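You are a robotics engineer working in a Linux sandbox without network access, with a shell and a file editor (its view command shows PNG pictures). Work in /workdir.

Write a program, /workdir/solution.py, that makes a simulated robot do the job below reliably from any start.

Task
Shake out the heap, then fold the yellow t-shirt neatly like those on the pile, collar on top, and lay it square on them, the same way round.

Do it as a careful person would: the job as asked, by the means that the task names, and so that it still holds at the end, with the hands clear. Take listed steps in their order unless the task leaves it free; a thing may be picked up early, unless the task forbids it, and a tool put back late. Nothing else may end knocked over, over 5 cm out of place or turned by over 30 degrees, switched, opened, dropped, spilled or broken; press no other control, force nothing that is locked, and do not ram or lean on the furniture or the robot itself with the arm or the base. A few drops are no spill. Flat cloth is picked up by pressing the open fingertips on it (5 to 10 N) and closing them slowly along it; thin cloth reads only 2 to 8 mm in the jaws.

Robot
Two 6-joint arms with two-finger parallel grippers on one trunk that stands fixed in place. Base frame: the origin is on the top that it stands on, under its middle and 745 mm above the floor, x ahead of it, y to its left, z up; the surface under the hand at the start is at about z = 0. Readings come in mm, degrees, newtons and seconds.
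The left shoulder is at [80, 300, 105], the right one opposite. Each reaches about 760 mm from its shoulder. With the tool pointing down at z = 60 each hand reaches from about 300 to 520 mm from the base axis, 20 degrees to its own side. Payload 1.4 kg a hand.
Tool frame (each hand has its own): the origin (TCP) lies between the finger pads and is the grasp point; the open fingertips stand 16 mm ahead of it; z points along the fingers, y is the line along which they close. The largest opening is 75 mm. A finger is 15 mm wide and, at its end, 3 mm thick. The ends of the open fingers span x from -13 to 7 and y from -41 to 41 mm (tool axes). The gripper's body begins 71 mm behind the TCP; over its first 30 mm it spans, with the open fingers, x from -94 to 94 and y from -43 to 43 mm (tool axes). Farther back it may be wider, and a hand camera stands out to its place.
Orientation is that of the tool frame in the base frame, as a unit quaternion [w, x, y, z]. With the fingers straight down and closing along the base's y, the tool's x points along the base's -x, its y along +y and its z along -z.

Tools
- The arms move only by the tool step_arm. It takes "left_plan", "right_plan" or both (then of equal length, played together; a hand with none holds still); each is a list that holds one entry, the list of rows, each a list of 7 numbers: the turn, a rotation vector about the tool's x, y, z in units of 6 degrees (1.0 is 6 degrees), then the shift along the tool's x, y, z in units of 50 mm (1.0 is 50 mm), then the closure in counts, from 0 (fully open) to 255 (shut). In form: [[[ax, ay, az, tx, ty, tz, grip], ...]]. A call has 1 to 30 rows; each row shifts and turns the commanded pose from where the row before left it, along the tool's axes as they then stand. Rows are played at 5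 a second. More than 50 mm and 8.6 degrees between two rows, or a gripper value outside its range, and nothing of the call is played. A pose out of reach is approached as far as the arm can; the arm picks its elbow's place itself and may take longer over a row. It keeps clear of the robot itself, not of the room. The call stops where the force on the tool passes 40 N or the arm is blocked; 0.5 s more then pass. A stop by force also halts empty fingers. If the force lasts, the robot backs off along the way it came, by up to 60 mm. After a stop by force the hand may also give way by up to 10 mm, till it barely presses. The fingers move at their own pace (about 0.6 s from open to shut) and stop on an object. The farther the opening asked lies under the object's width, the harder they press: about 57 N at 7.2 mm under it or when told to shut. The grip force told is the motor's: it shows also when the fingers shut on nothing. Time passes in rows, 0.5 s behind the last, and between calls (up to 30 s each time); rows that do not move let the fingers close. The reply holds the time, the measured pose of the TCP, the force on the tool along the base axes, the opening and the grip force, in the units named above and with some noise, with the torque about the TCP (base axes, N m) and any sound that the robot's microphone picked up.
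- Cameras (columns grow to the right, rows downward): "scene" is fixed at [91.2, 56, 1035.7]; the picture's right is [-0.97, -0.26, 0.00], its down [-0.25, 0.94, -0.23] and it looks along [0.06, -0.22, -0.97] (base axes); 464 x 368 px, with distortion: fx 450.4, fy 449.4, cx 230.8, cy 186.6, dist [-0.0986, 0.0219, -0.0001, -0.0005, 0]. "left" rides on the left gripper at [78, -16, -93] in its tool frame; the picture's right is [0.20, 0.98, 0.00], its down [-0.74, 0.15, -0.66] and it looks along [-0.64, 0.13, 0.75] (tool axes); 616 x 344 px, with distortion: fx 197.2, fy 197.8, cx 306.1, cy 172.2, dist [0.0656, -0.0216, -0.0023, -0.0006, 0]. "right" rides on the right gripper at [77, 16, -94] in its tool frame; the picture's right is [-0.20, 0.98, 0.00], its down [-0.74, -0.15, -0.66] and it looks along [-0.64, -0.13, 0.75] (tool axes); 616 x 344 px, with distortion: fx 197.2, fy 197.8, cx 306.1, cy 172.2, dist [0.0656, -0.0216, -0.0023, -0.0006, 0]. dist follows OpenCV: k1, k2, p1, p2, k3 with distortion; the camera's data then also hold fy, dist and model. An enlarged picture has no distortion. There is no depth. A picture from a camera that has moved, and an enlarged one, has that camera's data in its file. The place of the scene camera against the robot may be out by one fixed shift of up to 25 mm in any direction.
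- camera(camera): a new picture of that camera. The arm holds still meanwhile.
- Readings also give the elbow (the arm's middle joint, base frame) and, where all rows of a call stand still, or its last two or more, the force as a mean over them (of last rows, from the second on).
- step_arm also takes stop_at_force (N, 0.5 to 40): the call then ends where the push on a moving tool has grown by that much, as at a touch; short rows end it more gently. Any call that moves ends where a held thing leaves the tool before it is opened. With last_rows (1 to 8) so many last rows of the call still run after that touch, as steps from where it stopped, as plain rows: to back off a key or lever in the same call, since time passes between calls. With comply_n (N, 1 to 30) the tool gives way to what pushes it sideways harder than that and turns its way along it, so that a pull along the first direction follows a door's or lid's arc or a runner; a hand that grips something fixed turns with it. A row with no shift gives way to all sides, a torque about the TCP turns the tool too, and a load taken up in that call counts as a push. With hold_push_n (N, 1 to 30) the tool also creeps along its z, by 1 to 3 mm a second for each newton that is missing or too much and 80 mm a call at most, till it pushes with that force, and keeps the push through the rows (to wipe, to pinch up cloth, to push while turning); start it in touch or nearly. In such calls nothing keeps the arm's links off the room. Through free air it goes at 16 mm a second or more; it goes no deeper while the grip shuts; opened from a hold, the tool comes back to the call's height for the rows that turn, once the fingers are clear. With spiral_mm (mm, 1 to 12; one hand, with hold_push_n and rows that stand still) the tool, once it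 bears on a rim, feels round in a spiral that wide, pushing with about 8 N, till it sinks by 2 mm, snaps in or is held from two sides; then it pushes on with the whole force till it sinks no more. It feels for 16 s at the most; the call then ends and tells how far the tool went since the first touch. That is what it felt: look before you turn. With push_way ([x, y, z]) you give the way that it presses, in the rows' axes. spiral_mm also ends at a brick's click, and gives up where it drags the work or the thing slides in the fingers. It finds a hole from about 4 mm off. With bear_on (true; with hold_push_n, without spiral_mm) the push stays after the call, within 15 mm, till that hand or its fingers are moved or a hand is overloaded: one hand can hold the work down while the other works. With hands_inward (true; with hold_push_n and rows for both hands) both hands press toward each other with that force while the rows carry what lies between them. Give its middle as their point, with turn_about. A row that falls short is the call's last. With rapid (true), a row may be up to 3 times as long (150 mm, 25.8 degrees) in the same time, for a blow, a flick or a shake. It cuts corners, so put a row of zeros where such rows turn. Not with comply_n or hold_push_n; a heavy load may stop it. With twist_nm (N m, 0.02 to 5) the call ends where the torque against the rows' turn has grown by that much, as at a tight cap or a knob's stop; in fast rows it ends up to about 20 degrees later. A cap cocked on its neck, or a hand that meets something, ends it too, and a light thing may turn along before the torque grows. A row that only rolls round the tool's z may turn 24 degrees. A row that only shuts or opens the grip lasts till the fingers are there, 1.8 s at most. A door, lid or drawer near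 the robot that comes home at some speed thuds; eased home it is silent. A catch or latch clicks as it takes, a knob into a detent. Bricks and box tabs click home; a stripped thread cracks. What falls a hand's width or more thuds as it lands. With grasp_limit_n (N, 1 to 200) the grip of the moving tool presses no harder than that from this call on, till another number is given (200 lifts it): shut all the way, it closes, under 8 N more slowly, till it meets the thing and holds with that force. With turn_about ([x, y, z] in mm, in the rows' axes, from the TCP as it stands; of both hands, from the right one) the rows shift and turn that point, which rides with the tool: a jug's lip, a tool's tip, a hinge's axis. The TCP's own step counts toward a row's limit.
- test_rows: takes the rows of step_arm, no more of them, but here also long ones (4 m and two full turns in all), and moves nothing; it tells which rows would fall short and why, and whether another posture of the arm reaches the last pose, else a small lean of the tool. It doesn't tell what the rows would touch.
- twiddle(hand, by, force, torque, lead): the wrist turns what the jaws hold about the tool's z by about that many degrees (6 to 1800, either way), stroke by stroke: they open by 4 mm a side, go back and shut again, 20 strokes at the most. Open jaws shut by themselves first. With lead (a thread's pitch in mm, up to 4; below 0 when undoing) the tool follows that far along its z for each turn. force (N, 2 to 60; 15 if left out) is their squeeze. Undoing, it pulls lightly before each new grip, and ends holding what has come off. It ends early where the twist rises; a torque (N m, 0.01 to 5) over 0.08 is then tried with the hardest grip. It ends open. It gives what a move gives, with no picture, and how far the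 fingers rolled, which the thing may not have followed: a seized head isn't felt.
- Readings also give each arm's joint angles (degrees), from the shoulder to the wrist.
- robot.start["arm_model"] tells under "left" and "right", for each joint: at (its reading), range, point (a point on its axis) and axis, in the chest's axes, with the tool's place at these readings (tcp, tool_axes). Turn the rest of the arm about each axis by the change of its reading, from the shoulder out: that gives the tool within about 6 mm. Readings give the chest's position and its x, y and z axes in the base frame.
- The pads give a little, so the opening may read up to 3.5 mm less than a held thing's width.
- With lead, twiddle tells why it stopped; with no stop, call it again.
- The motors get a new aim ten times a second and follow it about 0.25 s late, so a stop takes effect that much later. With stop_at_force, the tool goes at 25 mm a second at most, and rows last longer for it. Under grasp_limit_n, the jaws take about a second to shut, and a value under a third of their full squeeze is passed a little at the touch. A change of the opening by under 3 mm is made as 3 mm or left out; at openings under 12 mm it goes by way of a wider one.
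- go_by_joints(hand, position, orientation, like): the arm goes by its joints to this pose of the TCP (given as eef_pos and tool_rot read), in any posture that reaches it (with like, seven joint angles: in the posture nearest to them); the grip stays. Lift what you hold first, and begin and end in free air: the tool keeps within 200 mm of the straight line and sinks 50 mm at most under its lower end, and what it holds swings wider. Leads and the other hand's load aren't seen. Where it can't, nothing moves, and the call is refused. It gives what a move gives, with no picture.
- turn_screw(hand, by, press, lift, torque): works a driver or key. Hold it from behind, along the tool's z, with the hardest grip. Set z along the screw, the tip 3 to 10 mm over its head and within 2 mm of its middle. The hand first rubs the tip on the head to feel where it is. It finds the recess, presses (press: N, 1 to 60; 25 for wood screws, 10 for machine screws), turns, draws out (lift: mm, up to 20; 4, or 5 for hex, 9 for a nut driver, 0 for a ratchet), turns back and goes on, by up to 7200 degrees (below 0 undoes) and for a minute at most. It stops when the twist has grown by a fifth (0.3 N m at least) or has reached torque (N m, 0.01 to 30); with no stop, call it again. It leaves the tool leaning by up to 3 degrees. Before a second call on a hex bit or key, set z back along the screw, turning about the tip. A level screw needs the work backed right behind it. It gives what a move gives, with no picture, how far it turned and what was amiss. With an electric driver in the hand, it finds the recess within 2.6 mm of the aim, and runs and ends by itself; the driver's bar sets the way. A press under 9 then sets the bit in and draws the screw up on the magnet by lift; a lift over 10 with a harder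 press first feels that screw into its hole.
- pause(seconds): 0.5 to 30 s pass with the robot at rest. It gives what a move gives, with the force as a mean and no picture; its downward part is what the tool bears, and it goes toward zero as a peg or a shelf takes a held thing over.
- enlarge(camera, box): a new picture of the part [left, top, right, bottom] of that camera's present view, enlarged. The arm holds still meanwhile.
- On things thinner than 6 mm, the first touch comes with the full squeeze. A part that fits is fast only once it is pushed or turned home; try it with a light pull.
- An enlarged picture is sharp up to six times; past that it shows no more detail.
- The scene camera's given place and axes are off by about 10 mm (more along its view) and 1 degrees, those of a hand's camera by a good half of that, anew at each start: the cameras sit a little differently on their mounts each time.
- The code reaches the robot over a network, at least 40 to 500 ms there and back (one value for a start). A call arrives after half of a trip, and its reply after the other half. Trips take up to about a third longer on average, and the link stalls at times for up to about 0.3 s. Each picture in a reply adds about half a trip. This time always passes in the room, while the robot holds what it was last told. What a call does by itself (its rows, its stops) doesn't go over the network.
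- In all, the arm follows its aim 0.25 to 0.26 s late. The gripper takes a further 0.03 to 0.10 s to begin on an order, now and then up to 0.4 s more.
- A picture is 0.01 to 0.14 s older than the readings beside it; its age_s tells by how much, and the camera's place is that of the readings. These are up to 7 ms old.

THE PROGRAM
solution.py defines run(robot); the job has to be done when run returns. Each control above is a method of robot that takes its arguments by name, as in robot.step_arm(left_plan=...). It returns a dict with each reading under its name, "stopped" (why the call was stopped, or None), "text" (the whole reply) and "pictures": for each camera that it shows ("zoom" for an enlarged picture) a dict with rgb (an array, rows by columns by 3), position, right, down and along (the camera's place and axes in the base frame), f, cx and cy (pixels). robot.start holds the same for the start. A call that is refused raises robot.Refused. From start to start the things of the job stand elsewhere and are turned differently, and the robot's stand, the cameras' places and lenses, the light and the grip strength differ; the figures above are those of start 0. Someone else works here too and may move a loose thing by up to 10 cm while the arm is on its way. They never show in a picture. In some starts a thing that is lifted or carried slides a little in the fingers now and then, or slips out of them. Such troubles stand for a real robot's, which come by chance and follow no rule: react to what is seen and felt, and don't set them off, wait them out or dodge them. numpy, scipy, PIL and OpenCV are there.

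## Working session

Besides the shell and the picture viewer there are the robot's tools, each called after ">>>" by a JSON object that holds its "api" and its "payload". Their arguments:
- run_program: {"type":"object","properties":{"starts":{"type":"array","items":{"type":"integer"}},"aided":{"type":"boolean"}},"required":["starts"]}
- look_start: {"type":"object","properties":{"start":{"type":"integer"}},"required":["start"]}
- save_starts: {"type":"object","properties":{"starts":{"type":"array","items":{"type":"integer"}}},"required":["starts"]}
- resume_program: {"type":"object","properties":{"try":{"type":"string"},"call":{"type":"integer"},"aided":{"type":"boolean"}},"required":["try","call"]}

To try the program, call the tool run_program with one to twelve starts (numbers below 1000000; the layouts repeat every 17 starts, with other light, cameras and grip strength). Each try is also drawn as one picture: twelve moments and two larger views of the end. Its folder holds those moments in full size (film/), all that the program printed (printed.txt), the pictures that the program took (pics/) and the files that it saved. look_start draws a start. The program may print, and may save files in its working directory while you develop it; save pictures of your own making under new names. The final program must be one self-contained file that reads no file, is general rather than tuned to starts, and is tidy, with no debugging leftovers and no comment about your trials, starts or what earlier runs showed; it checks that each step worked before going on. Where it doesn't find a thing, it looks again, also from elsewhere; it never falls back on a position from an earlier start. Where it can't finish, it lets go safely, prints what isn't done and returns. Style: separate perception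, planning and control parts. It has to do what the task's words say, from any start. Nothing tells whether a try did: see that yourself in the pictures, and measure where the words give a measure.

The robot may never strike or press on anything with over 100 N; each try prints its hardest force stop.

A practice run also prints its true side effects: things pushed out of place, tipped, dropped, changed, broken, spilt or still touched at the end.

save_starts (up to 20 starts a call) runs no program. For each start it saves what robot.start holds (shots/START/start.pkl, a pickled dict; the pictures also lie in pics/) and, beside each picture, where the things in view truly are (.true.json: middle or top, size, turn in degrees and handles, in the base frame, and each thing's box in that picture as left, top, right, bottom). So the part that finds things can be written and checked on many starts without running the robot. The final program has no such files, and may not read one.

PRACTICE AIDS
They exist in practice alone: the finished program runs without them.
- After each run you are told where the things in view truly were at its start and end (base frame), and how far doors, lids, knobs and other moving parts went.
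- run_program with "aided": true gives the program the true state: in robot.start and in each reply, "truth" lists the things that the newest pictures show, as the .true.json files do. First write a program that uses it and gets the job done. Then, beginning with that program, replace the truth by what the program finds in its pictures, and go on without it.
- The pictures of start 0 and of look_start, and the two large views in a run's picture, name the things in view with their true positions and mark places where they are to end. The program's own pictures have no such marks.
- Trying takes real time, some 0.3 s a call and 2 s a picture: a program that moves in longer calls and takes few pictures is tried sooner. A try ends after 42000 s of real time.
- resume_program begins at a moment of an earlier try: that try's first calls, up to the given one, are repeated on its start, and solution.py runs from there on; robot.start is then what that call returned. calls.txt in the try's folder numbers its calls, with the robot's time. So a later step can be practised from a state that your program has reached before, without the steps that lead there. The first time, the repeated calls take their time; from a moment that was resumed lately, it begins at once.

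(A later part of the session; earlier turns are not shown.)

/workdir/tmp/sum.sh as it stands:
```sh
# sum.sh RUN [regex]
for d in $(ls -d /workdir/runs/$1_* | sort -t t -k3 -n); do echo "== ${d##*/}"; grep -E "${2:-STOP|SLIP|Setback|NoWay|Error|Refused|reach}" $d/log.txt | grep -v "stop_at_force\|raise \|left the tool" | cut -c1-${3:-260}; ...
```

>>> {"api": "run_program", "payload": {"starts": [0,1,2,5,8,12,3,4,6,7,10,16], "aided": true}}

```text
start 0: the program ran to its end; ended at 240 s after 143 calls; force stops 0; side effects: shirt is still touched; picture: runs/019_start0/film.png
truly, at the start (base frame, mm): yellow t-shirt middle [237.0, -42.0, 28.0], its own corners (two of the hem, then the upper outer ends) [[299.0, -62.0, 2.0], [273.0, 26.0, 2.0], [243.0, 54.0, 1.0], [279.0, -126.0, 1.0]], the middle of its top edge [137.0, -19.0, 2.0], 21% lying open; folded pink t-shirt middle [345.0, -627.0, 39.0], turned 105.0 degrees; folded green t-shirt middle [335.0, -640.0, 18.0], turned 102.0 degrees; shirt board middle [341.0, -633.0, 4.0], turned 103.0 degrees
truly, at the end (base frame, mm): yellow t-shirt middle [399.0, -14.0, 8.0], its own corners (two of the hem, then the upper outer ends) [[194.0, -29.0, 23.0], [178.0, 65.0, 5.0], [517.0, 3.0, 9.0], [528.0, -34.0, 12.0]], the middle of its top edge [574.0, -1.0, -32.0], 50% lying open

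start 1: the program ran to its end; ended at 239 s after 177 calls; force stops 0; side effects: none; picture: runs/019_start1/film.png
truly, at the start (base frame, mm): yellow t-shirt middle [217.0, -106.0, 28.0], its own corners (two of the hem, then the upper outer ends) [[277.0, -133.0, 2.0], [261.0, -42.0, 2.0], [234.0, -11.0, 1.0], [250.0, -194.0, 1.0]], the middle of its top edge [121.0, -72.0, 2.0], 21% lying open; folded pink t-shirt middle [385.0, -597.0, 39.0], turned 109.0 degrees; folded green t-shirt middle [376.0, -607.0, 18.0], turned 106.0 degrees; shirt board middle [382.0, -603.0, 4.0], turned 108.0 degrees
truly, at the end (base frame, mm): yellow t-shirt middle [410.0, -25.0, 14.0], its own corners (two of the hem, then the upper outer ends) [[509.0, -42.0, 22.0], [456.0, 52.0, 20.0], [452.0, -35.0, 21.0], [446.0, 0.0, 16.0]], the middle of its top edge [525.0, 11.0, 2.0], 28% lying open; folded pink t-shirt middle [374.0, -595.0, 39.0], turned 110.0 degrees; folded green t-shirt middle [366.0, -603.0, 18.0], turned 108.0 degrees; shirt board middle [371.0, -601.0, 4.0], turned 109.0 degrees

start 2: the program ran to its end; ended at 301 s after 210 calls; force stops 0; side effects: none; picture: runs/019_start2/film.png
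truly, at the start (base frame, mm): yellow t-shirt middle [227.0, -41.0, 28.0], its own corners (two of the hem, then the upper outer ends) [[288.0, -63.0, 2.0], [266.0, 26.0, 2.0], [237.0, 55.0, 1.0], [265.0, -126.0, 1.0]], the middle of its top edge [128.0, -13.0, 2.0], 21% lying open; folded pink t-shirt middle [316.0, -535.0, 39.0], turned 67.0 degrees; folded green t-shirt middle [307.0, -540.0, 18.0], turned 65.0 degrees; shirt board middle [310.0, -538.0, 4.0], turned 66.0 degrees
truly, at the end (base frame, mm): yellow t-shirt middle [398.0, -524.0, 43.0], its own corners (two of the hem, then the upper outer ends) [[259.0, -643.0, 26.0], [467.0, -627.0, 32.0], [409.0, -472.0, 90.0], [565.0, -527.0, 8.0]], the middle of its top edge [362.0, -397.0, 45.0], 39% lying open; folded pink t-shirt middle [277.0, -489.0, 39.0], turned 73.0 degrees; folded green t-shirt middle [298.0, -506.0, 18.0], turned 68.0 degrees; shirt board middle [301.0, -506.0, 4.0], turned 69.0 degrees

start 5: the program ran to its end; ended at 330 s after 216 calls; force stops 0; side effects: none; picture: runs/019_start5/film.png
truly, at the start (base frame, mm): yellow t-shirt middle [187.0, 80.0, 28.0], its own corners (two of the hem, then the upper outer ends) [[245.0, 50.0, 2.0], [234.0, 142.0, 2.0], [209.0, 174.0, 1.0], [214.0, -9.0, 1.0]], the middle of its top edge [93.0, 120.0, 2.0], 21% lying open; folded pink t-shirt middle [309.0, -489.0, 39.0], turned 89.0 degrees; folded green t-shirt middle [299.0, -491.0, 18.0], turned 86.0 degrees; shirt board middle [303.0, -493.0, 4.0], turned 88.0 degrees
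truly, at the end (base frame, mm): yellow t-shirt middle [311.0, -511.0, 67.0], its own corners (two of the hem, then the upper outer ends) [[226.0, -493.0, 54.0], [355.0, -580.0, 26.0], [287.0, -522.0, 61.0], [302.0, -463.0, 56.0]], the middle of its top edge [212.0, -459.0, 61.0], 25% lying open; folded pink t-shirt middle [302.0, -482.0, 39.0], turned 91.0 degrees; folded green t-shirt middle [292.0, -486.0, 18.0], turned 88.0 degrees; shirt board middle [297.0, -487.0, 4.0], turned 90.0 degrees

start 8: the program ran to its end; ended at 132 s after 73 calls; force stops 0; side effects: shirt is still touched; picture: runs/019_start8/film.png
truly, at the start (base frame, mm): yellow t-shirt middle [252.0, 7.0, 28.0], its own corners (two of the hem, then the upper outer ends) [[316.0, -9.0, 2.0], [284.0, 78.0, 2.0], [253.0, 104.0, 1.0], [299.0, -74.0, 1.0]], the middle of its top edge [151.0, 25.0, 2.0], 21% lying open; folded pink t-shirt middle [380.0, -575.0, 39.0], turned 116.0 degrees; folded green t-shirt middle [373.0, -581.0, 18.0], turned 113.0 degrees; shirt board middle [377.0, -582.0, 4.0], turned 114.0 degrees
truly, at the end (base frame, mm): yellow t-shirt middle [329.0, -38.0, 6.0], its own corners (two of the hem, then the upper outer ends) [[496.0, -215.0, 1.0], [540.0, 94.0, 5.0], [235.0, 199.0, 19.0], [254.0, -241.0, 1.0]], the middle of its top edge [317.0, 6.0, 2.0], 71% lying open; folded pink t-shirt middle [380.0, -575.0, 39.0], turned 116.0 degrees; shirt board middle [377.0, -582.0, 4.0], turned 114.0 degrees; folded green t-shirt middle [373.0, -581.0, 18.0], turned 113.0 degrees

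start 12: the program ran to its end; ended at 322 s after 208 calls; force stops 0; side effects: none; picture: runs/019_start12/film.png
truly, at the start (base frame, mm): yellow t-shirt middle [169.0, 35.0, 28.0], its own corners (two of the hem, then the upper outer ends) [[227.0, 5.0, 2.0], [216.0, 96.0, 2.0], [192.0, 129.0, 1.0], [196.0, -54.0, 1.0]], the middle of its top edge [75.0, 75.0, 2.0], 20% lying open; folded pink t-shirt middle [333.0, -559.0, 39.0], turned 84.0 degrees; folded green t-shirt middle [323.0, -557.0, 18.0], turned 81.0 degrees; shirt board middle [327.0, -563.0, 4.0], turned 83.0 degrees
truly, at the end (base frame, mm): yellow t-shirt middle [333.0, -566.0, 64.0], its own corners (two of the hem, then the upper outer ends) [[252.0, -570.0, 64.0], [243.0, -503.0, 70.0], [322.0, -592.0, 61.0], [323.0, -548.0, 59.0]], the middle of its top edge [245.0, -543.0, 58.0], 27% lying open; folded pink t-shirt middle [331.0, -563.0, 39.0], turned 93.0 degrees; folded green t-shirt middle [320.0, -570.0, 18.0], turned 90.0 degrees; shirt board middle [326.0, -569.0, 4.0], turned 91.0 degrees

start 3: the program ran to its end; ended at 253 s after 196 calls; force stops 0; side effects: none; picture: runs/019_start3/film.png
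truly, at the start (base frame, mm): yellow t-shirt middle [270.0, 39.0, 28.0], its own corners (two of the hem, then the upper outer ends) [[205.0, 37.0, 2.0], [259.0, -38.0, 2.0], [296.0, -54.0, 1.0], [203.0, 104.0, 1.0]], the middle of its top edge [372.0, 50.0, 2.0], 20% lying open; folded pink t-shirt middle [94.0, 536.0, 39.0], turned -92.0 degrees; folded green t-shirt middle [104.0, 537.0, 18.0], turned -95.0 degrees; shirt board middle [100.0, 540.0, 4.0], turned -93.0 degrees
truly, at the end (base frame, mm): yellow t-shirt middle [16.0, 586.0, 44.0], its own corners (two of the hem, then the upper outer ends) [[-40.0, 461.0, 20.0], [137.0, 457.0, 72.0], [-68.0, 602.0, 10.0], [1.0, 712.0, 37.0]], the middle of its top edge [-2.0, 695.0, 28.0], 33% lying open; folded pink t-shirt middle [88.0, 538.0, 39.0], turned -95.0 degrees; folded green t-shirt middle [95.0, 538.0, 18.0], turned -96.0 degrees; shirt board middle [90.0, 543.0, 4.0], turned -95.0 degrees

start 4: the program ran to its end; ended at 272 s after 202 calls; force stops 0; side effects: none; picture: runs/019_start4/film.png
truly, at the start (base frame, mm): yellow t-shirt middle [233.0, 14.0, 28.0], its own corners (two of the hem, then the upper outer ends) [[169.0, 4.0, 2.0], [231.0, -64.0, 2.0], [270.0, -76.0, 1.0], [159.0, 70.0, 1.0]], the middle of its top edge [333.0, 36.0, 2.0], 21% lying open; folded pink t-shirt middle [76.0, 579.0, 39.0], turned -92.0 degrees; folded green t-shirt middle [86.0, 580.0, 18.0], turned -95.0 degrees; shirt board middle [81.0, 583.0, 4.0], turned -93.0 degrees
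truly, at the end (base frame, mm): yellow t-shirt middle [26.0, 576.0, 62.0], its own corners (two of the hem, then the upper outer ends) [[122.0, 571.0, 61.0], [138.0, 474.0, 61.0], [3.0, 587.0, 55.0], [43.0, 536.0, 60.0]], the middle of its top edge [114.0, 552.0, 71.0], 28% lying open; folded pink t-shirt middle [64.0, 568.0, 39.0], turned -90.0 degrees; folded green t-shirt middle [66.0, 574.0, 18.0], turned -90.0 degrees; shirt board middle [60.0, 573.0, 4.0], turned -89.0 degrees

start 6: the program ran to its end; ended at 232 s after 178 calls; force stops 0; side effects: shirt is still touched; picture: runs/019_start6/film.png
truly, at the start (base frame, mm): yellow t-shirt middle [320.0, 35.0, 28.0], its own corners (two of the hem, then the upper outer ends) [[264.0, 70.0, 2.0], [267.0, -22.0, 2.0], [288.0, -57.0, 1.0], [301.0, 126.0, 1.0]], the middle of its top edge [410.0, -14.0, 2.0], 20% lying open; folded pink t-shirt middle [183.0, 564.0, 39.0], turned -59.0 degrees; folded green t-shirt middle [188.0, 569.0, 18.0], turned -61.0 degrees; shirt board middle [185.0, 571.0, 4.0], turned -60.0 degrees
truly, at the end (base frame, mm): yellow t-shirt middle [325.0, -30.0, 10.0], its own corners (two of the hem, then the upper outer ends) [[338.0, 183.0, 5.0], [413.0, 135.0, 19.0], [275.0, -56.0, 14.0], [319.0, -133.0, 18.0]], the middle of its top edge [311.0, -220.0, 2.0], 52% lying open; folded pink t-shirt middle [183.0, 564.0, 39.0], turned -59.0 degrees; shirt board middle [185.0, 571.0, 4.0], turned -60.0 degrees; folded green t-shirt middle [188.0, 569.0, 18.0], turned -61.0 degrees

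start 7: the program ran to its end; ended at 169 s after 132 calls; force stops 0; side effects: shirt is still touched; picture: runs/019_start7/film.png
truly, at the start (base frame, mm): yellow t-shirt middle [325.0, 90.0, 28.0], its own corners (two of the hem, then the upper outer ends) [[260.0, 91.0, 2.0], [309.0, 14.0, 2.0], [346.0, -5.0, 1.0], [262.0, 158.0, 1.0]], the middle of its top edge [427.0, 94.0, 2.0], 21% lying open; folded pink t-shirt middle [172.0, 663.0, 39.0], turned -69.0 degrees; folded green t-shirt middle [181.0, 672.0, 18.0], turned -72.0 degrees; shirt board middle [175.0, 670.0, 4.0], turned -70.0 degrees
truly, at the end (base frame, mm): yellow t-shirt middle [319.0, -24.0, 10.0], its own corners (two of the hem, then the upper outer ends) [[250.0, 203.0, 1.0], [411.0, 165.0, 9.0], [309.0, -84.0, 26.0], [351.0, -121.0, 7.0]], the middle of its top edge [326.0, -207.0, 2.0], 49% lying open

start 10: the program ran to its end; ended at 238 s after 180 calls; force stops 0; side effects: none; picture: runs/019_start10/film.png
truly, at the start (base frame, mm): yellow t-shirt middle [233.0, 32.0, 28.0], its own corners (two of the hem, then the upper outer ends) [[170.0, 49.0, 2.0], [199.0, -38.0, 2.0], [230.0, -65.0, 1.0], [188.0, 114.0, 1.0]], the middle of its top edge [333.0, 12.0, 2.0], 20% lying open; folded pink t-shirt middle [96.0, 604.0, 39.0], turned -92.0 degrees; folded green t-shirt middle [106.0, 605.0, 18.0], turned -94.0 degrees; shirt board middle [101.0, 608.0, 4.0], turned -93.0 degrees
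truly, at the end (base frame, mm): yellow t-shirt middle [305.0, -62.0, 14.0], its own corners (two of the hem, then the upper outer ends) [[305.0, -158.0, 24.0], [351.0, -121.0, 10.0], [370.0, -74.0, 14.0], [341.0, -81.0, 5.0]], the middle of its top edge [325.0, -176.0, 2.0], 27% lying open; folded pink t-shirt middle [114.0, 628.0, 39.0], turned -89.0 degrees; folded green t-shirt middle [124.0, 633.0, 18.0], turned -91.0 degrees; shirt board middle [118.0, 634.0, 4.0], turned -90.0 degrees

start 16: the program ran to its end; ended at 226 s after 180 calls; force stops 0; side effects: none; picture: runs/019_start16/film.png
truly, at the start (base frame, mm): yellow t-shirt middle [342.0, 52.0, 28.0], its own corners (two of the hem, then the upper outer ends) [[277.0, 62.0, 2.0], [316.0, -21.0, 2.0], [350.0, -44.0, 1.0], [288.0, 128.0, 1.0]], the middle of its top edge [443.0, 44.0, 2.0], 20% lying open; folded green t-shirt middle [159.0, 575.0, 18.0], turned -98.0 degrees; shirt board middle [154.0, 582.0, 4.0], turned -97.0 degrees
truly, at the end (base frame, mm): yellow t-shirt middle [290.0, -89.0, 14.0], its own corners (two of the hem, then the upper outer ends) [[290.0, -169.0, 7.0], [370.0, -173.0, 25.0], [265.0, -109.0, 20.0], [318.0, -123.0, 7.0]], the middle of its top edge [293.0, -195.0, 2.0], 26% lying open; folded pink t-shirt middle [158.0, 572.0, 39.0], turned -89.0 degrees; folded green t-shirt middle [167.0, 577.0, 18.0], turned -91.0 degrees; shirt board middle [161.0, 577.0, 4.0], turned -90.0 degrees
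```

```bash
cd /workdir; bash tmp/sum.sh 019 "STOP|a_head|NoWay|Error|Refused|reach|opened .* \['|# aim|line .* in run|one by" 170; python tmp/maps.py 019_start0,019_start1,019_start2,019_start5,019_start12 hem,side,tuck,aim,half,laid 8 0.37 80 640 -370 270
```

```text
== 019_start0
  File "/workdir/src/dev.py", line 50, in run
  File "solution.py", line 21, in run
a_head.Missed: the fingers did not catch the cloth
== 019_start1
# opened 48 ['right']
# aim 90.69436788054759 0.9782608695652174 [33.  -9.7]
# NoWay the hands cannot get to the cloth
  File "/workdir/src/dev.py", line 50, in run
  File "solution.py", line 26, in run
a_head.Setback: the yellow shirt is not in view
== 019_start2
# aim 104.4873586281858 0.782608695652174 [16.   2.8]
  File "/workdir/src/dev.py", line 50, in run
  File "solution.py", line 26, in run
a_head.Setback: the print on the pile does not show
== 019_start3
# aim 0 0.7142857142857143 [47.8  0.1]
  File "/workdir/src/dev.py", line 50, in run
  File "solution.py", line 26, in run
a_head.Setback: the print on the pile does not show
== 019_start4
# aim 0 0.5869565217391305 [-4.9 16.1]
== 019_start5
# aim 108.04390439747692 1.0 [29.  -9.8]
== 019_start6
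175 step_arm real=2018 t=227.2 right_plan=2 | r [260.1, 190.8, 41.3] F=[-1, -5, 0] gap=0.0 TEXT right hand out of reach, approached as far as the arm can: row 2 (row 2: t
  File "/workdir/src/dev.py", line 50, in run
  File "solution.py", line 21, in run
a_head.Missed: the fingers did not catch the cloth
== 019_start7
  File "/workdir/src/dev.py", line 50, in run
  File "solution.py", line 21, in run
a_head.Missed: the fingers did not catch the cloth
== 019_start8
  File "/workdir/src/dev.py", line 50, in run
  File "solution.py", line 13, in run
a_head.Missed: the fingers did not catch the cloth
== 019_start10
51 step_arm real=625 t=92.2 left_plan=11 right_plan=11 rapid=True | l [177.3, 288.3, 116.5] F=[0, -1, 1] gap=48.8 | r [181.4, -254.7, 129.8] F=[1, 1, -2] gap=49.6 TEXT le
# aim 0 0.8478260869565217 [-6.3 16.7]
# NoWay the hands cannot get to the cloth
  File "/workdir/src/dev.py", line 50, in run
  File "solution.py", line 26, in run
a_head.Setback: the yellow shirt is not in view
== 019_start12
# aim 82.2246924359822 0.782608695652174 [22.1 11.6]
== 019_start16
# aim 0 0.8913043478260869 [2.7 6.5]
# NoWay the hands cannot get to the cloth
  File "/workdir/src/dev.py", line 50, in run
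  File "solution.py", line 26, in run
a_head.Setback: the yellow shirt is not in view
```

View /workdir/tmp/a.png

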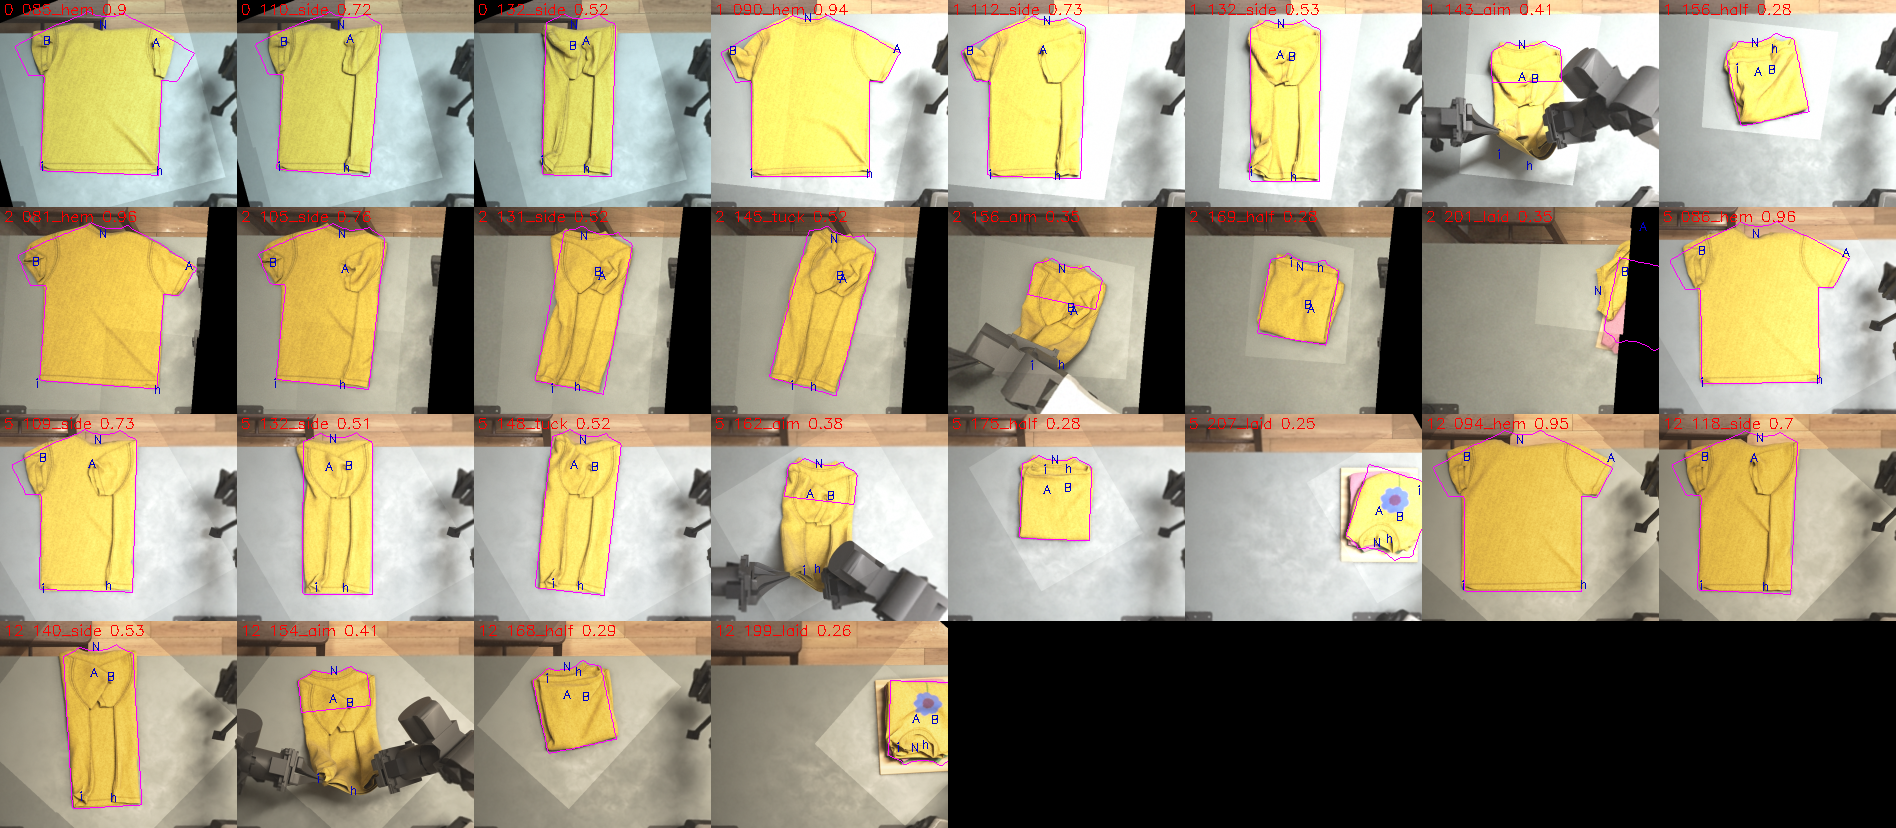

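```bash
cd /workdir && cat > tmp/pr.py <<'E'
# pr.py RUN starts stages names [scale] [crop]
import sys,glob,cv2,numpy as np,os
a=sys.argv; sc=float(a[5]) if len(a)>5 else .75; c=[int(v) for v in a[6].split(',')] if len(a)>6 else (160,50,470,290)
rows=[]
for s in a[2].split(','):
    for st in a[3].split(','):
        row=[]
        for h in ('left','right'):
            for n in a[4].split(','):
                f=f'/workdir/runs/{a[1]}_start{s}/probe_{st}_{n}_{h}.jpg'
                im=cv2.imread(f) if os.path.exists(f) else np.zeros((344,616,3),np.uint8)
                im=cv2.resize(im,(616,344))[c[1]:c[3],c[0]:c[2]]; im=cv2.resize(im,None,fx=sc,fy=sc,interpolation=cv2.INTER_AREA if sc<1 else cv2.INTER_CUBIC)
                cv2.putText(im,f'{s} {st} {n} {h[0]}',(3,13),0,.45,(0,0,255),1); row.append(im)
        rows.append(np.hstack(row))
cv2.imwrite('/workdir/tmp/a.png',np.vstack(rows))
E
python tmp/pr.py 019 12 1,2,3,4,5 pinched,held,opened,off; grep -A6 "^# take" runs/019_start12/log.txt | grep -v camera | sed 's/array//g; s/  */ /g; s/step_arm real=[0-9]*//' | cut -c1-250 | tail -24
```

```text
96  t=173.2 right_plan=4 left_plan=4 | l [185.2, -174.7, 23.3] F=[3, -5, 7] gap=37.6 | r [483.0, -233.9, 21.5] F=[0, 0, 8] gap=38.9
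97  t=174.3 right_plan=1 left_plan=1 | l [185.1, -174.2, 22.6] F=[0, 3, 4] gap=37.8 | r [482.9, -234.0, 21.1] F=[-1, 0, 10] gap=38.9
98  t=175.4 left_plan=1 | l [185.2, -174.3, 22.0] F=[3, -3, 13] gap=37.6
99  t=176.5 right_plan=1 | r [482.8, -234.0, 20.8] F=[0, 2, 12] gap=38.9
100  t=178.7 right_plan=6 left_plan=6 | l [180.1, -159.1, 22.0] F=[3, -3, 14] gap=2.4 | r [487.9, -214.6, 21.1] F=[-1, -2, 11] gap=2.0
# pinched {'right': ([ 8.8, -3.7, 3.1]), 'left': ([-3. , -6.3, -0.1])}
--
# take {'left': ([483.1, 171.8, 16.8, -2.6, 11.9, -2.9]), 'right': ([189.3, 134.4, 16.2, 141.4, -29.6, 20.6])} {'left': ([471.5, 8. , 29.7, -2.6, 28. , -1.3]), 'right': ([178.3, 42.7, 28.9, 141.4, -3.2, 28.1])}
120  t=201.5 left_plan=4 right_plan=4 | l [486.4, 186.7, 21.8] F=[2, 0, 7] gap=38.7 | r [216.6, 155.1, 25.3] F=[4, -2, 14] gap=36.3
121  t=202.6 left_plan=1 | l [485.9, 186.0, 21.0] F=[1, 0, 9] gap=38.7
122  t=204.9 left_plan=6 right_plan=6 | l [484.6, 168.3, 21.3] F=[1, 3, 13] gap=2.0 | r [205.6, 149.8, 25.6] F=[3, 0, 14] gap=2.2
# pinched {'left': ([-4.9, 4. , 1.7]), 'right': ([12.1, 13.9, 9.2])}
--
# take {'left': ([ 159.1, 58.5, 16.9, -104.6, -0.4, -20.6]), 'right': ([170.3, -97.3, 16.1, 111.4, -8.7, 35.3])} {'left': ([445.1, 77.4, 35.9, -95.6, -2. , -19.9]), 'right': ([454.5, -83.9, 35.2, 102.4, -7.7, 35.2])}
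142  t=228.3 left_plan=4 right_plan=4 rapid=True | l [132.2, 51.0, 25.1] F=[0, 1, 4] gap=38.9 | r [158.9, -95.6, 23.6] F=[0, -10, 27] gap=39.2
143  t=229.4 left_plan=1 right_plan=1 | l [133.0, 50.2, 24.2] F=[-2, 2, 12] gap=38.9 | r [159.2, -95.0, 24.3] F=[-1, -8, 14] gap=39.2
144  t=231.7 left_plan=6 right_plan=6 | l [154.7, 38.9, 24.4] F=[-3, 4, 19] gap=2.0 | r [179.5, -79.6, 26.6] F=[-1, -2, 10] gap=3.1
# pinched {'left': ([ -0.1, -10.9, 6.8]), 'right': ([ 7.9, 15.7, 11.9])}
--
# take {'left': ([463.3, 94.7, 16.7, -68.9, -0.6, -21.7]), 'right': ([487.4, -75.6, 16.7, 57.1, 3.8, 21.4])} {'left': ([ 301.3, -212.2, 87.2, -77.4, 27.4, -30.7]), 'right': ([ 314.5, -386.9, 88.9, 39.6, 15.4, 12.8])}
181  t=282.1 left_plan=4 right_plan=4 | l [484.1, 97.9, 24.2] F=[4, 0, 8] gap=44.7 | r [511.6, -88.3, 24.0] F=[3, 1, 8] gap=44.9
182  t=284.2 left_plan=6 right_plan=6 | l [470.9, 87.5, 23.7] F=[4, 1, 10] gap=4.4 | r [496.6, -74.4, 23.9] F=[2, -1, 12] gap=3.5
# pinched {'left': ([2.8, 0.4, 3.6]), 'right': ([4.1, 1.2, 5.6])}
185  t=291.0 left_plan=24 right_plan=24 rapid=True | l [350.3, -218.2, 123.3] F=[3, -6, 1] gap=4.2 | r [368.3, -385.3, 119.5] F=[2, 0, 0] gap=3.3
```

View /workdir/tmp/a.png

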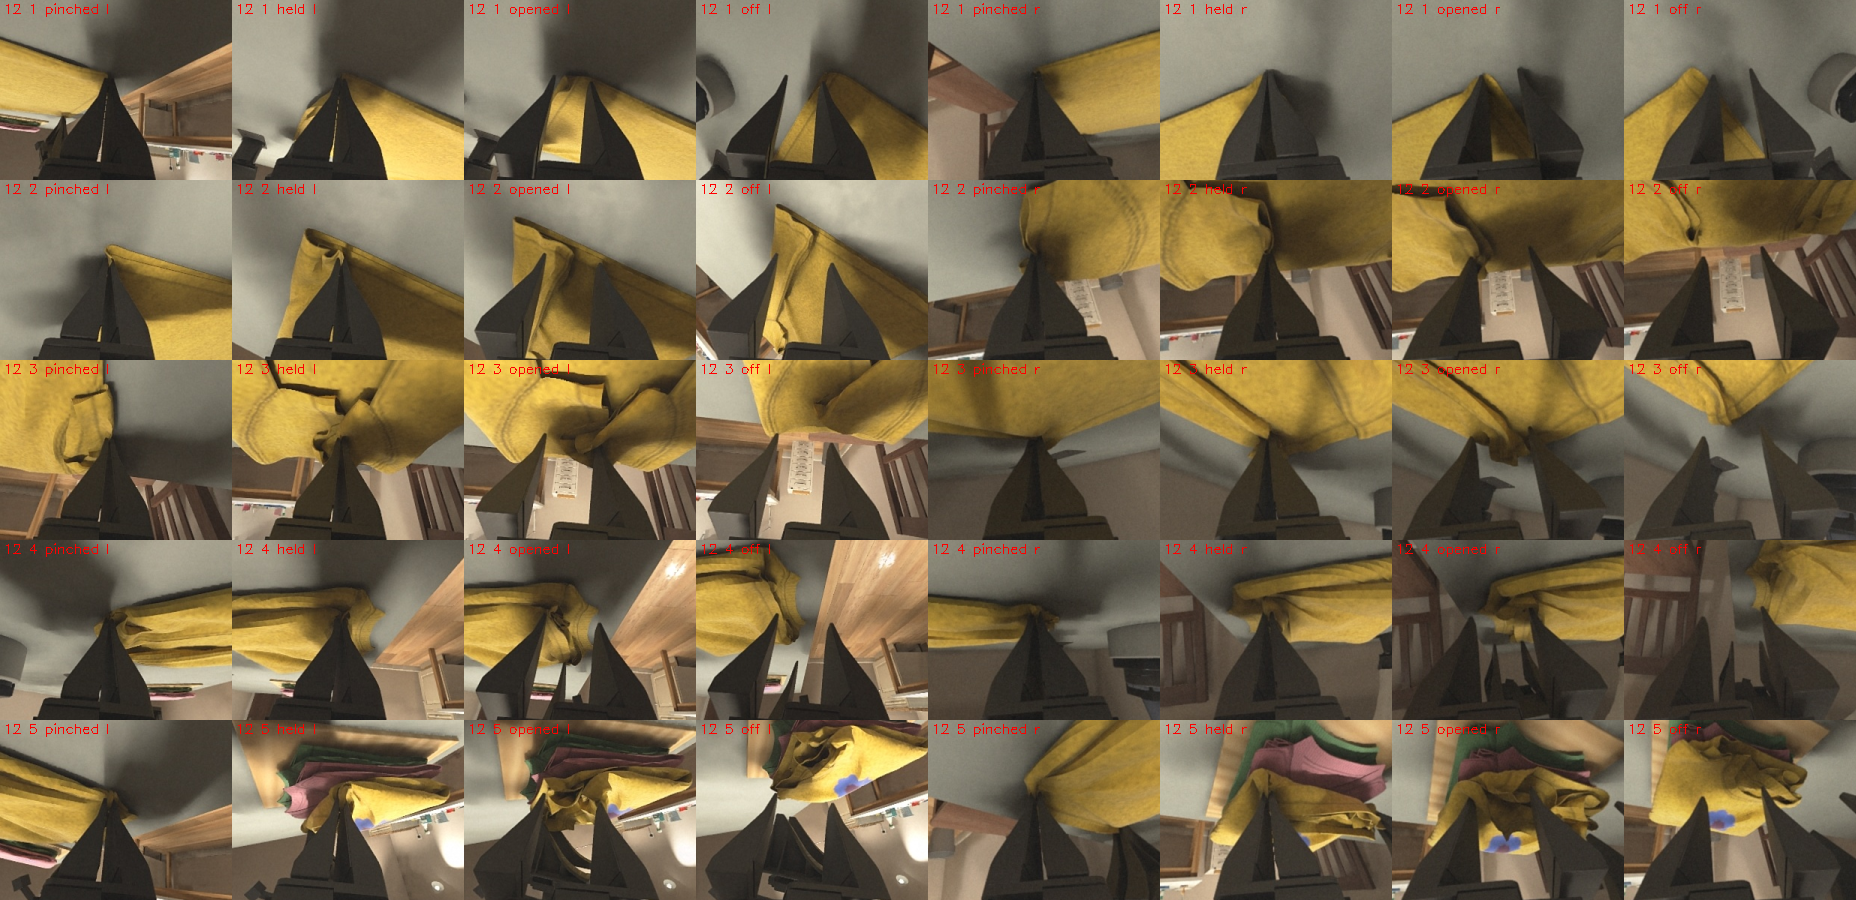

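```bash
cd /workdir && for s in 0 6 7 8; do echo == $s; n=$(grep -n "^# take" runs/019_start$s/log.txt | tail -1 | cut -d: -f1); tail -n +$((n-2)) runs/019_start$s/log.txt | grep -v "camera\|^  \|Traceback" | sed 's/array//g; s/  */ /g; s/step_arm real=[0-9]*//; s/[a-z]*_plan=//g' | cut -c1-215; done; grep -h "^# calib [0-9]" runs/019_start{0,6,7,8}/log.txt | cut -c1-110
```

```text
== 0
# located side [165.3 -7.8] -1.6 0.86 75662.0
133  t=218.1 11 11 rapid=True | l [169.0, 77.7, 79.3] F=[1, 0, 0] gap=39.4 | r [182.7, -83.3, 77.5] F=[0, 1, 1] gap=39.4
# take {'left': ([ 191.7, 76.5, 16.7, -100.6, -0.4, -28.4]), 'right': ([192.8, -86.8, 16.7, 97.4, 1.1, 28.4])} {'left': ([455.6, 68.7, 35.7, -91.6, -0.8, -28. ]), 'right': ([445.4, -97.9, 35.9, 88.4, 0.5, 20. ])}
134  t=219.7 4 4 | l [169.6, 77.0, 21.2] F=[-2, 3, 13] gap=39.4 | r [183.2, -84.6, 20.5] F=[-2, -5, 16] gap=39.4
135  t=221.9 6 6 | l [191.0, 65.9, 21.6] F=[-3, 3, 11] gap=0.0 | r [206.7, -73.6, 20.6] F=[-3, -2, 11] gap=3.2
# pinched {'left': ([ 0.9, -9.6, 7.8]), 'right': ([14.9, 14.7, 7.3])}
136  t=223.2 2 | l [176.2, 75.0, 52.2] F=[1, 0, -1] gap=0.0
137  t=224.4 1 | l [176.0, 74.7, 53.0] F=[0, 1, -1] gap=45.5
138  t=226.0 4 | l [175.1, 77.7, 20.9] F=[0, 5, 17] gap=45.5
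139  t=232.9 6 | l [194.8, 66.0, 19.7] F=[-3, 0, 8] gap=0.0
# pinched {'left': ([ 4.4, -9.5, 5.8])}
140  t=234.1 2 | l [183.2, 76.1, 51.5] F=[0, 1, -2] gap=0.0
141  t=235.5 1 | l [183.6, 76.3, 52.4] F=[0, 0, 0] gap=51.9
142  t=237.2 4 | l [181.6, 77.9, 19.4] F=[0, 6, 21] gap=51.6
143  t=239.4 6 | l [183.0, 78.6, 15.9] F=[-8, 7, 23] gap=0.0
# pinched {'left': ([-8.6, 3.7, 2. ])}
a_head.Missed: the fingers did not catch the cloth

== 6
# located tuck [354.5 203.7] -98.7 0.8 82116.0
164  t=214.5 10 10 rapid=True | l [424.3, 160.7, 82.4] F=[-1, 0, 1] gap=38.6 | r [255.1, 203.3, 76.3] F=[0, 2, 0] gap=38.9
# take {'left': ([421.8, 150.4, 16.7, 18.3, 12.9, -0.8]), 'right': ([269.6, 192.7, 16.7, 36.3, 25.4, 12.7])} {'left': ([ 377. , -171.3, 32.8, 27.3, -1.3, -41.2]), 'right': ([ 207.6, -173.8, 32.3, 54.3, 26.9, -24.3])
165  t=215.9 4 4 rapid=True | l [424.5, 161.2, 21.3] F=[-1, 0, 1] gap=38.6 | r [254.1, 202.5, 18.7] F=[0, 1, 11] gap=38.9
166  t=216.7 1 | l [424.9, 161.3, 18.8] F=[1, 0, 7] gap=38.6
167  t=217.4 1 | l [424.6, 161.4, 18.5] F=[0, -1, 9] gap=38.6
168  t=219.2 6 6 | l [432.5, 143.0, 18.3] F=[0, 2, 12] gap=0.0 | r [255.2, 206.9, 15.6] F=[-4, 6, 7] gap=0.0
# pinched {'left': ([ 9.9, -0.4, 2.1]), 'right': ([-7.6, 25.2, 6.1])}
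169  t=220.2 2 2 | l [424.0, 153.8, 55.8] F=[3, -1, 0] gap=0.0 | r [251.2, 197.4, 53.3] F=[-1, -6, -1] gap=0.0
170  t=221.6 1 1 | l [423.0, 154.9, 56.4] F=[0, -1, 0] gap=44.9 | r [251.4, 198.2, 54.1] F=[1, -2, 0] gap=44.7
171  t=222.9 4 4 | l [423.7, 154.8, 20.3] F=[-1, 1, 2] gap=44.9 | r [251.7, 196.8, 17.6] F=[-1, -1, 14] gap=44.4
172  t=223.7 1 | l [423.1, 154.7, 18.7] F=[0, 0, 12] gap=44.9
173  t=224.5 1 | l [422.9, 154.5, 18.5] F=[2, 0, 14] gap=44.9
174  t=226.3 6 6 | l [430.6, 137.1, 17.5] F=[-3, 3, 14] gap=2.0 | r [253.2, 201.4, 14.6] F=[-6, 4, 11] gap=0.0
# pinched {'left': ([ 8. , -6.4, 1.3]), 'right': ([-9.7, 19.8, 5.1])}
175  t=227.2 2 | r [260.1, 190.8, 41.3] F=[-1, -5, 0] gap=0.0 TEXT right hand out of reach, approached as far as the arm can: row 2 (row 2: the arm would meet the other arm; short by 16.0 mm and 0.0 degrees)
176  t=228.4 1 | r [261.2, 188.8, 39.3] F=[-1, 0, 0] gap=51.6
177  t=229.8 4 | r [250.2, 181.5, 17.4] F=[-2, -4, 20] gap=51.3
178  t=231.6 6 | r [248.8, 190.7, 13.4] F=[-8, 3, 17] gap=0.0
# pinched {'right': ([-14.4, 9.3, 4. ])}
a_head.Missed: the fingers did not catch the cloth

== 7
# located side [319.4 197.8] -93.9 0.88 74425.0
121  t=154.3 12 12 rapid=True | l [414.1, 179.6, 88.9] F=[2, 0, 0] gap=38.9 | r [227.9, 197.3, 81.5] F=[1, 3, 0] gap=39.6
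# take {'left': ([384.9, 173.1, 16.7, -48.9, 14.8, -24.2]), 'right': ([239.9, 181.6, 16.7, 41.1, 24.2, 14.8])} {'left': ([ 367.7, -188.3, 32.6, -39.9, -1.6, -45.6]), 'right': ([ 218.3, -211. , 33.4, 68.1, -2.2, 48.3
122  t=155.7 4 4 | l [412.8, 177.7, 29.0] F=[0, 0, 2] gap=38.9 | r [227.1, 196.2, 25.8] F=[-1, -1, 15] gap=39.3
123  t=156.4 1 | l [413.0, 178.0, 27.5] F=[-2, 1, 8] gap=38.9
124  t=158.3 6 6 | l [406.7, 162.6, 28.4] F=[-1, 3, 9] gap=1.8 | r [228.1, 199.6, 23.9] F=[-5, 0, 9] gap=0.0
# pinched {'left': ([11.8, -3.6, 5.9]), 'right': ([-12.2, 19.5, 9.4])}
125  t=159.2 2 | r [225.8, 192.5, 56.3] F=[-1, -6, -1] gap=0.0
126  t=160.6 1 | r [226.0, 192.3, 56.8] F=[0, 2, -1] gap=45.3
127  t=161.9 4 | r [225.9, 189.7, 25.4] F=[-1, -3, 17] gap=45.1
128  t=163.7 6 | r [226.9, 195.0, 23.1] F=[-8, -2, 12] gap=0.0
# pinched {'right': ([-13.4, 15. , 8.6])}
129  t=164.7 2 | r [225.5, 184.4, 55.7] F=[0, -1, -2] gap=0.0
130  t=165.8 1 | r [226.7, 184.6, 57.0] F=[-1, -2, -1] gap=52.0
131  t=167.2 4 | r [225.9, 183.5, 25.0] F=[-1, -3, 19] gap=51.5
132  t=168.9 6 | r [242.4, 182.2, 23.7] F=[-2, -1, 16] gap=0.0
# pinched {'right': ([3.2, 1.8, 9.5])}
a_head.Missed: the fingers did not catch the cloth

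== 8
# located cuff [521. -47.4] 177.3 0.82 104890.0
59  t=112.2 9 9 rapid=True | l [512.5, 116.0, 77.5] F=[-4, 1, -1] gap=32.8 | r [507.8, -219.4, 79.9] F=[-3, 0, 0] gap=32.8
# take {'left': ([506.1, 112.6, 16.2, -74.7, 7.2, -35.4]), 'right': ([ 490.6, -205.1, 16.9, 78.3, 1.7, 20.1])} {'left': ([550. , 105.1, 454.2, -52.1, 91.3, 48.6]), 'right': ([ 549.5, -212.3, 454.2, 80.2, 97.9, 17.5]
60  t=113.7 4 4 | l [510.8, 116.2, 16.6] F=[-1, 0, 5] gap=32.8 | r [507.1, -220.0, 18.1] F=[0, 1, 0] gap=32.8
61  t=114.7 1 1 | l [511.6, 115.3, 15.9] F=[-2, 2, 8] gap=32.9 | r [506.6, -219.0, 16.1] F=[3, -1, 10] gap=32.8
62  t=116.7 6 6 | l [503.2, 108.9, 16.0] F=[-1, 2, 8] gap=0.0 | r [496.5, -214.2, 16.4] F=[2, -1, 11] gap=1.3
# pinched {'left': ([-1.1, -4.2, 4. ]), 'right': ([11.1, -3.3, 1.4])}
63  t=117.8 2 | l [506.5, 116.9, 53.7] F=[-1, 0, 0] gap=0.0
64  t=119.0 1 | l [506.1, 118.1, 53.7] F=[-3, 0, -1] gap=39.1
65  t=120.6 4 | l [505.8, 115.7, 16.1] F=[1, 1, 7] gap=39.1
66  t=121.5 1 | l [506.6, 113.1, 15.0] F=[-1, 1, 12] gap=39.1
67  t=122.5 1 | l [506.9, 112.1, 14.7] F=[0, 2, 14] gap=39.1
68  t=124.5 6 | l [497.4, 105.3, 14.9] F=[1, 1, 13] gap=0.0
# pinched {'left': ([-6.8, -8.2, 3.2])}
69  t=125.6 2 | l [498.1, 116.9, 51.3] F=[-1, 1, -2] gap=0.0
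70  t=127.2 1 | l [499.1, 117.3, 51.8] F=[2, -1, 0] gap=46.4
71  t=128.8 4 | l [495.8, 117.5, 15.6] F=[-2, 2, 12] gap=46.1
72  t=129.7 1 | l [495.6, 116.8, 14.6] F=[-3, 2, 16] gap=46.1
73  t=131.7 6 | l [488.9, 113.8, 14.1] F=[0, 3, 14] gap=0.0
# pinched {'left': ([-15.3, 0.8, 2. ])}
a_head.Missed: the fingers did not catch the cloth

# calib 8 10 [ 0.3  0.5 -0.7  1.   0.2  0.1] [ 0.3  0.2 -0.3  0.2 -0.2 -1.1] [-0.4 -0.2 -0.2  0.4 -0.3  0.1  0
# calib 3 8 [ 0.8 -0.2  0.4  0.4  0.4 -0.4] [-0.9 -0.2 -0.  -2.7  1.6  0.6] [ 0.2 -0.2 -0.  -0.3  0.   0.   0.
# calib 7 5 [-0.7  1.1 -0.9  3.9  3.1 -1.2] [-0.1  0.3 -0.5  0.3  0.2  0. ] [-0.6  0.4  0.2  0.5 -0.   0.  -0.
# calib 6 9 [ 0.1  0.4 -0.7  0.5 -0.3 -0.1] [ 0.4  0.8 -1.3  0.2  0.6 -1.2] [ 0.1 -0.9  0.5 -0.3  0.3 -0.2 -0.
```

```bash
cd /workdir && python tmp/maps.py 019_start3,019_start4,019_start6,019_start7,019_start10,019_start16 hem,side,tuck,half,laid 8 0.37 120 620 -320 320
```

```text
(no output)
```

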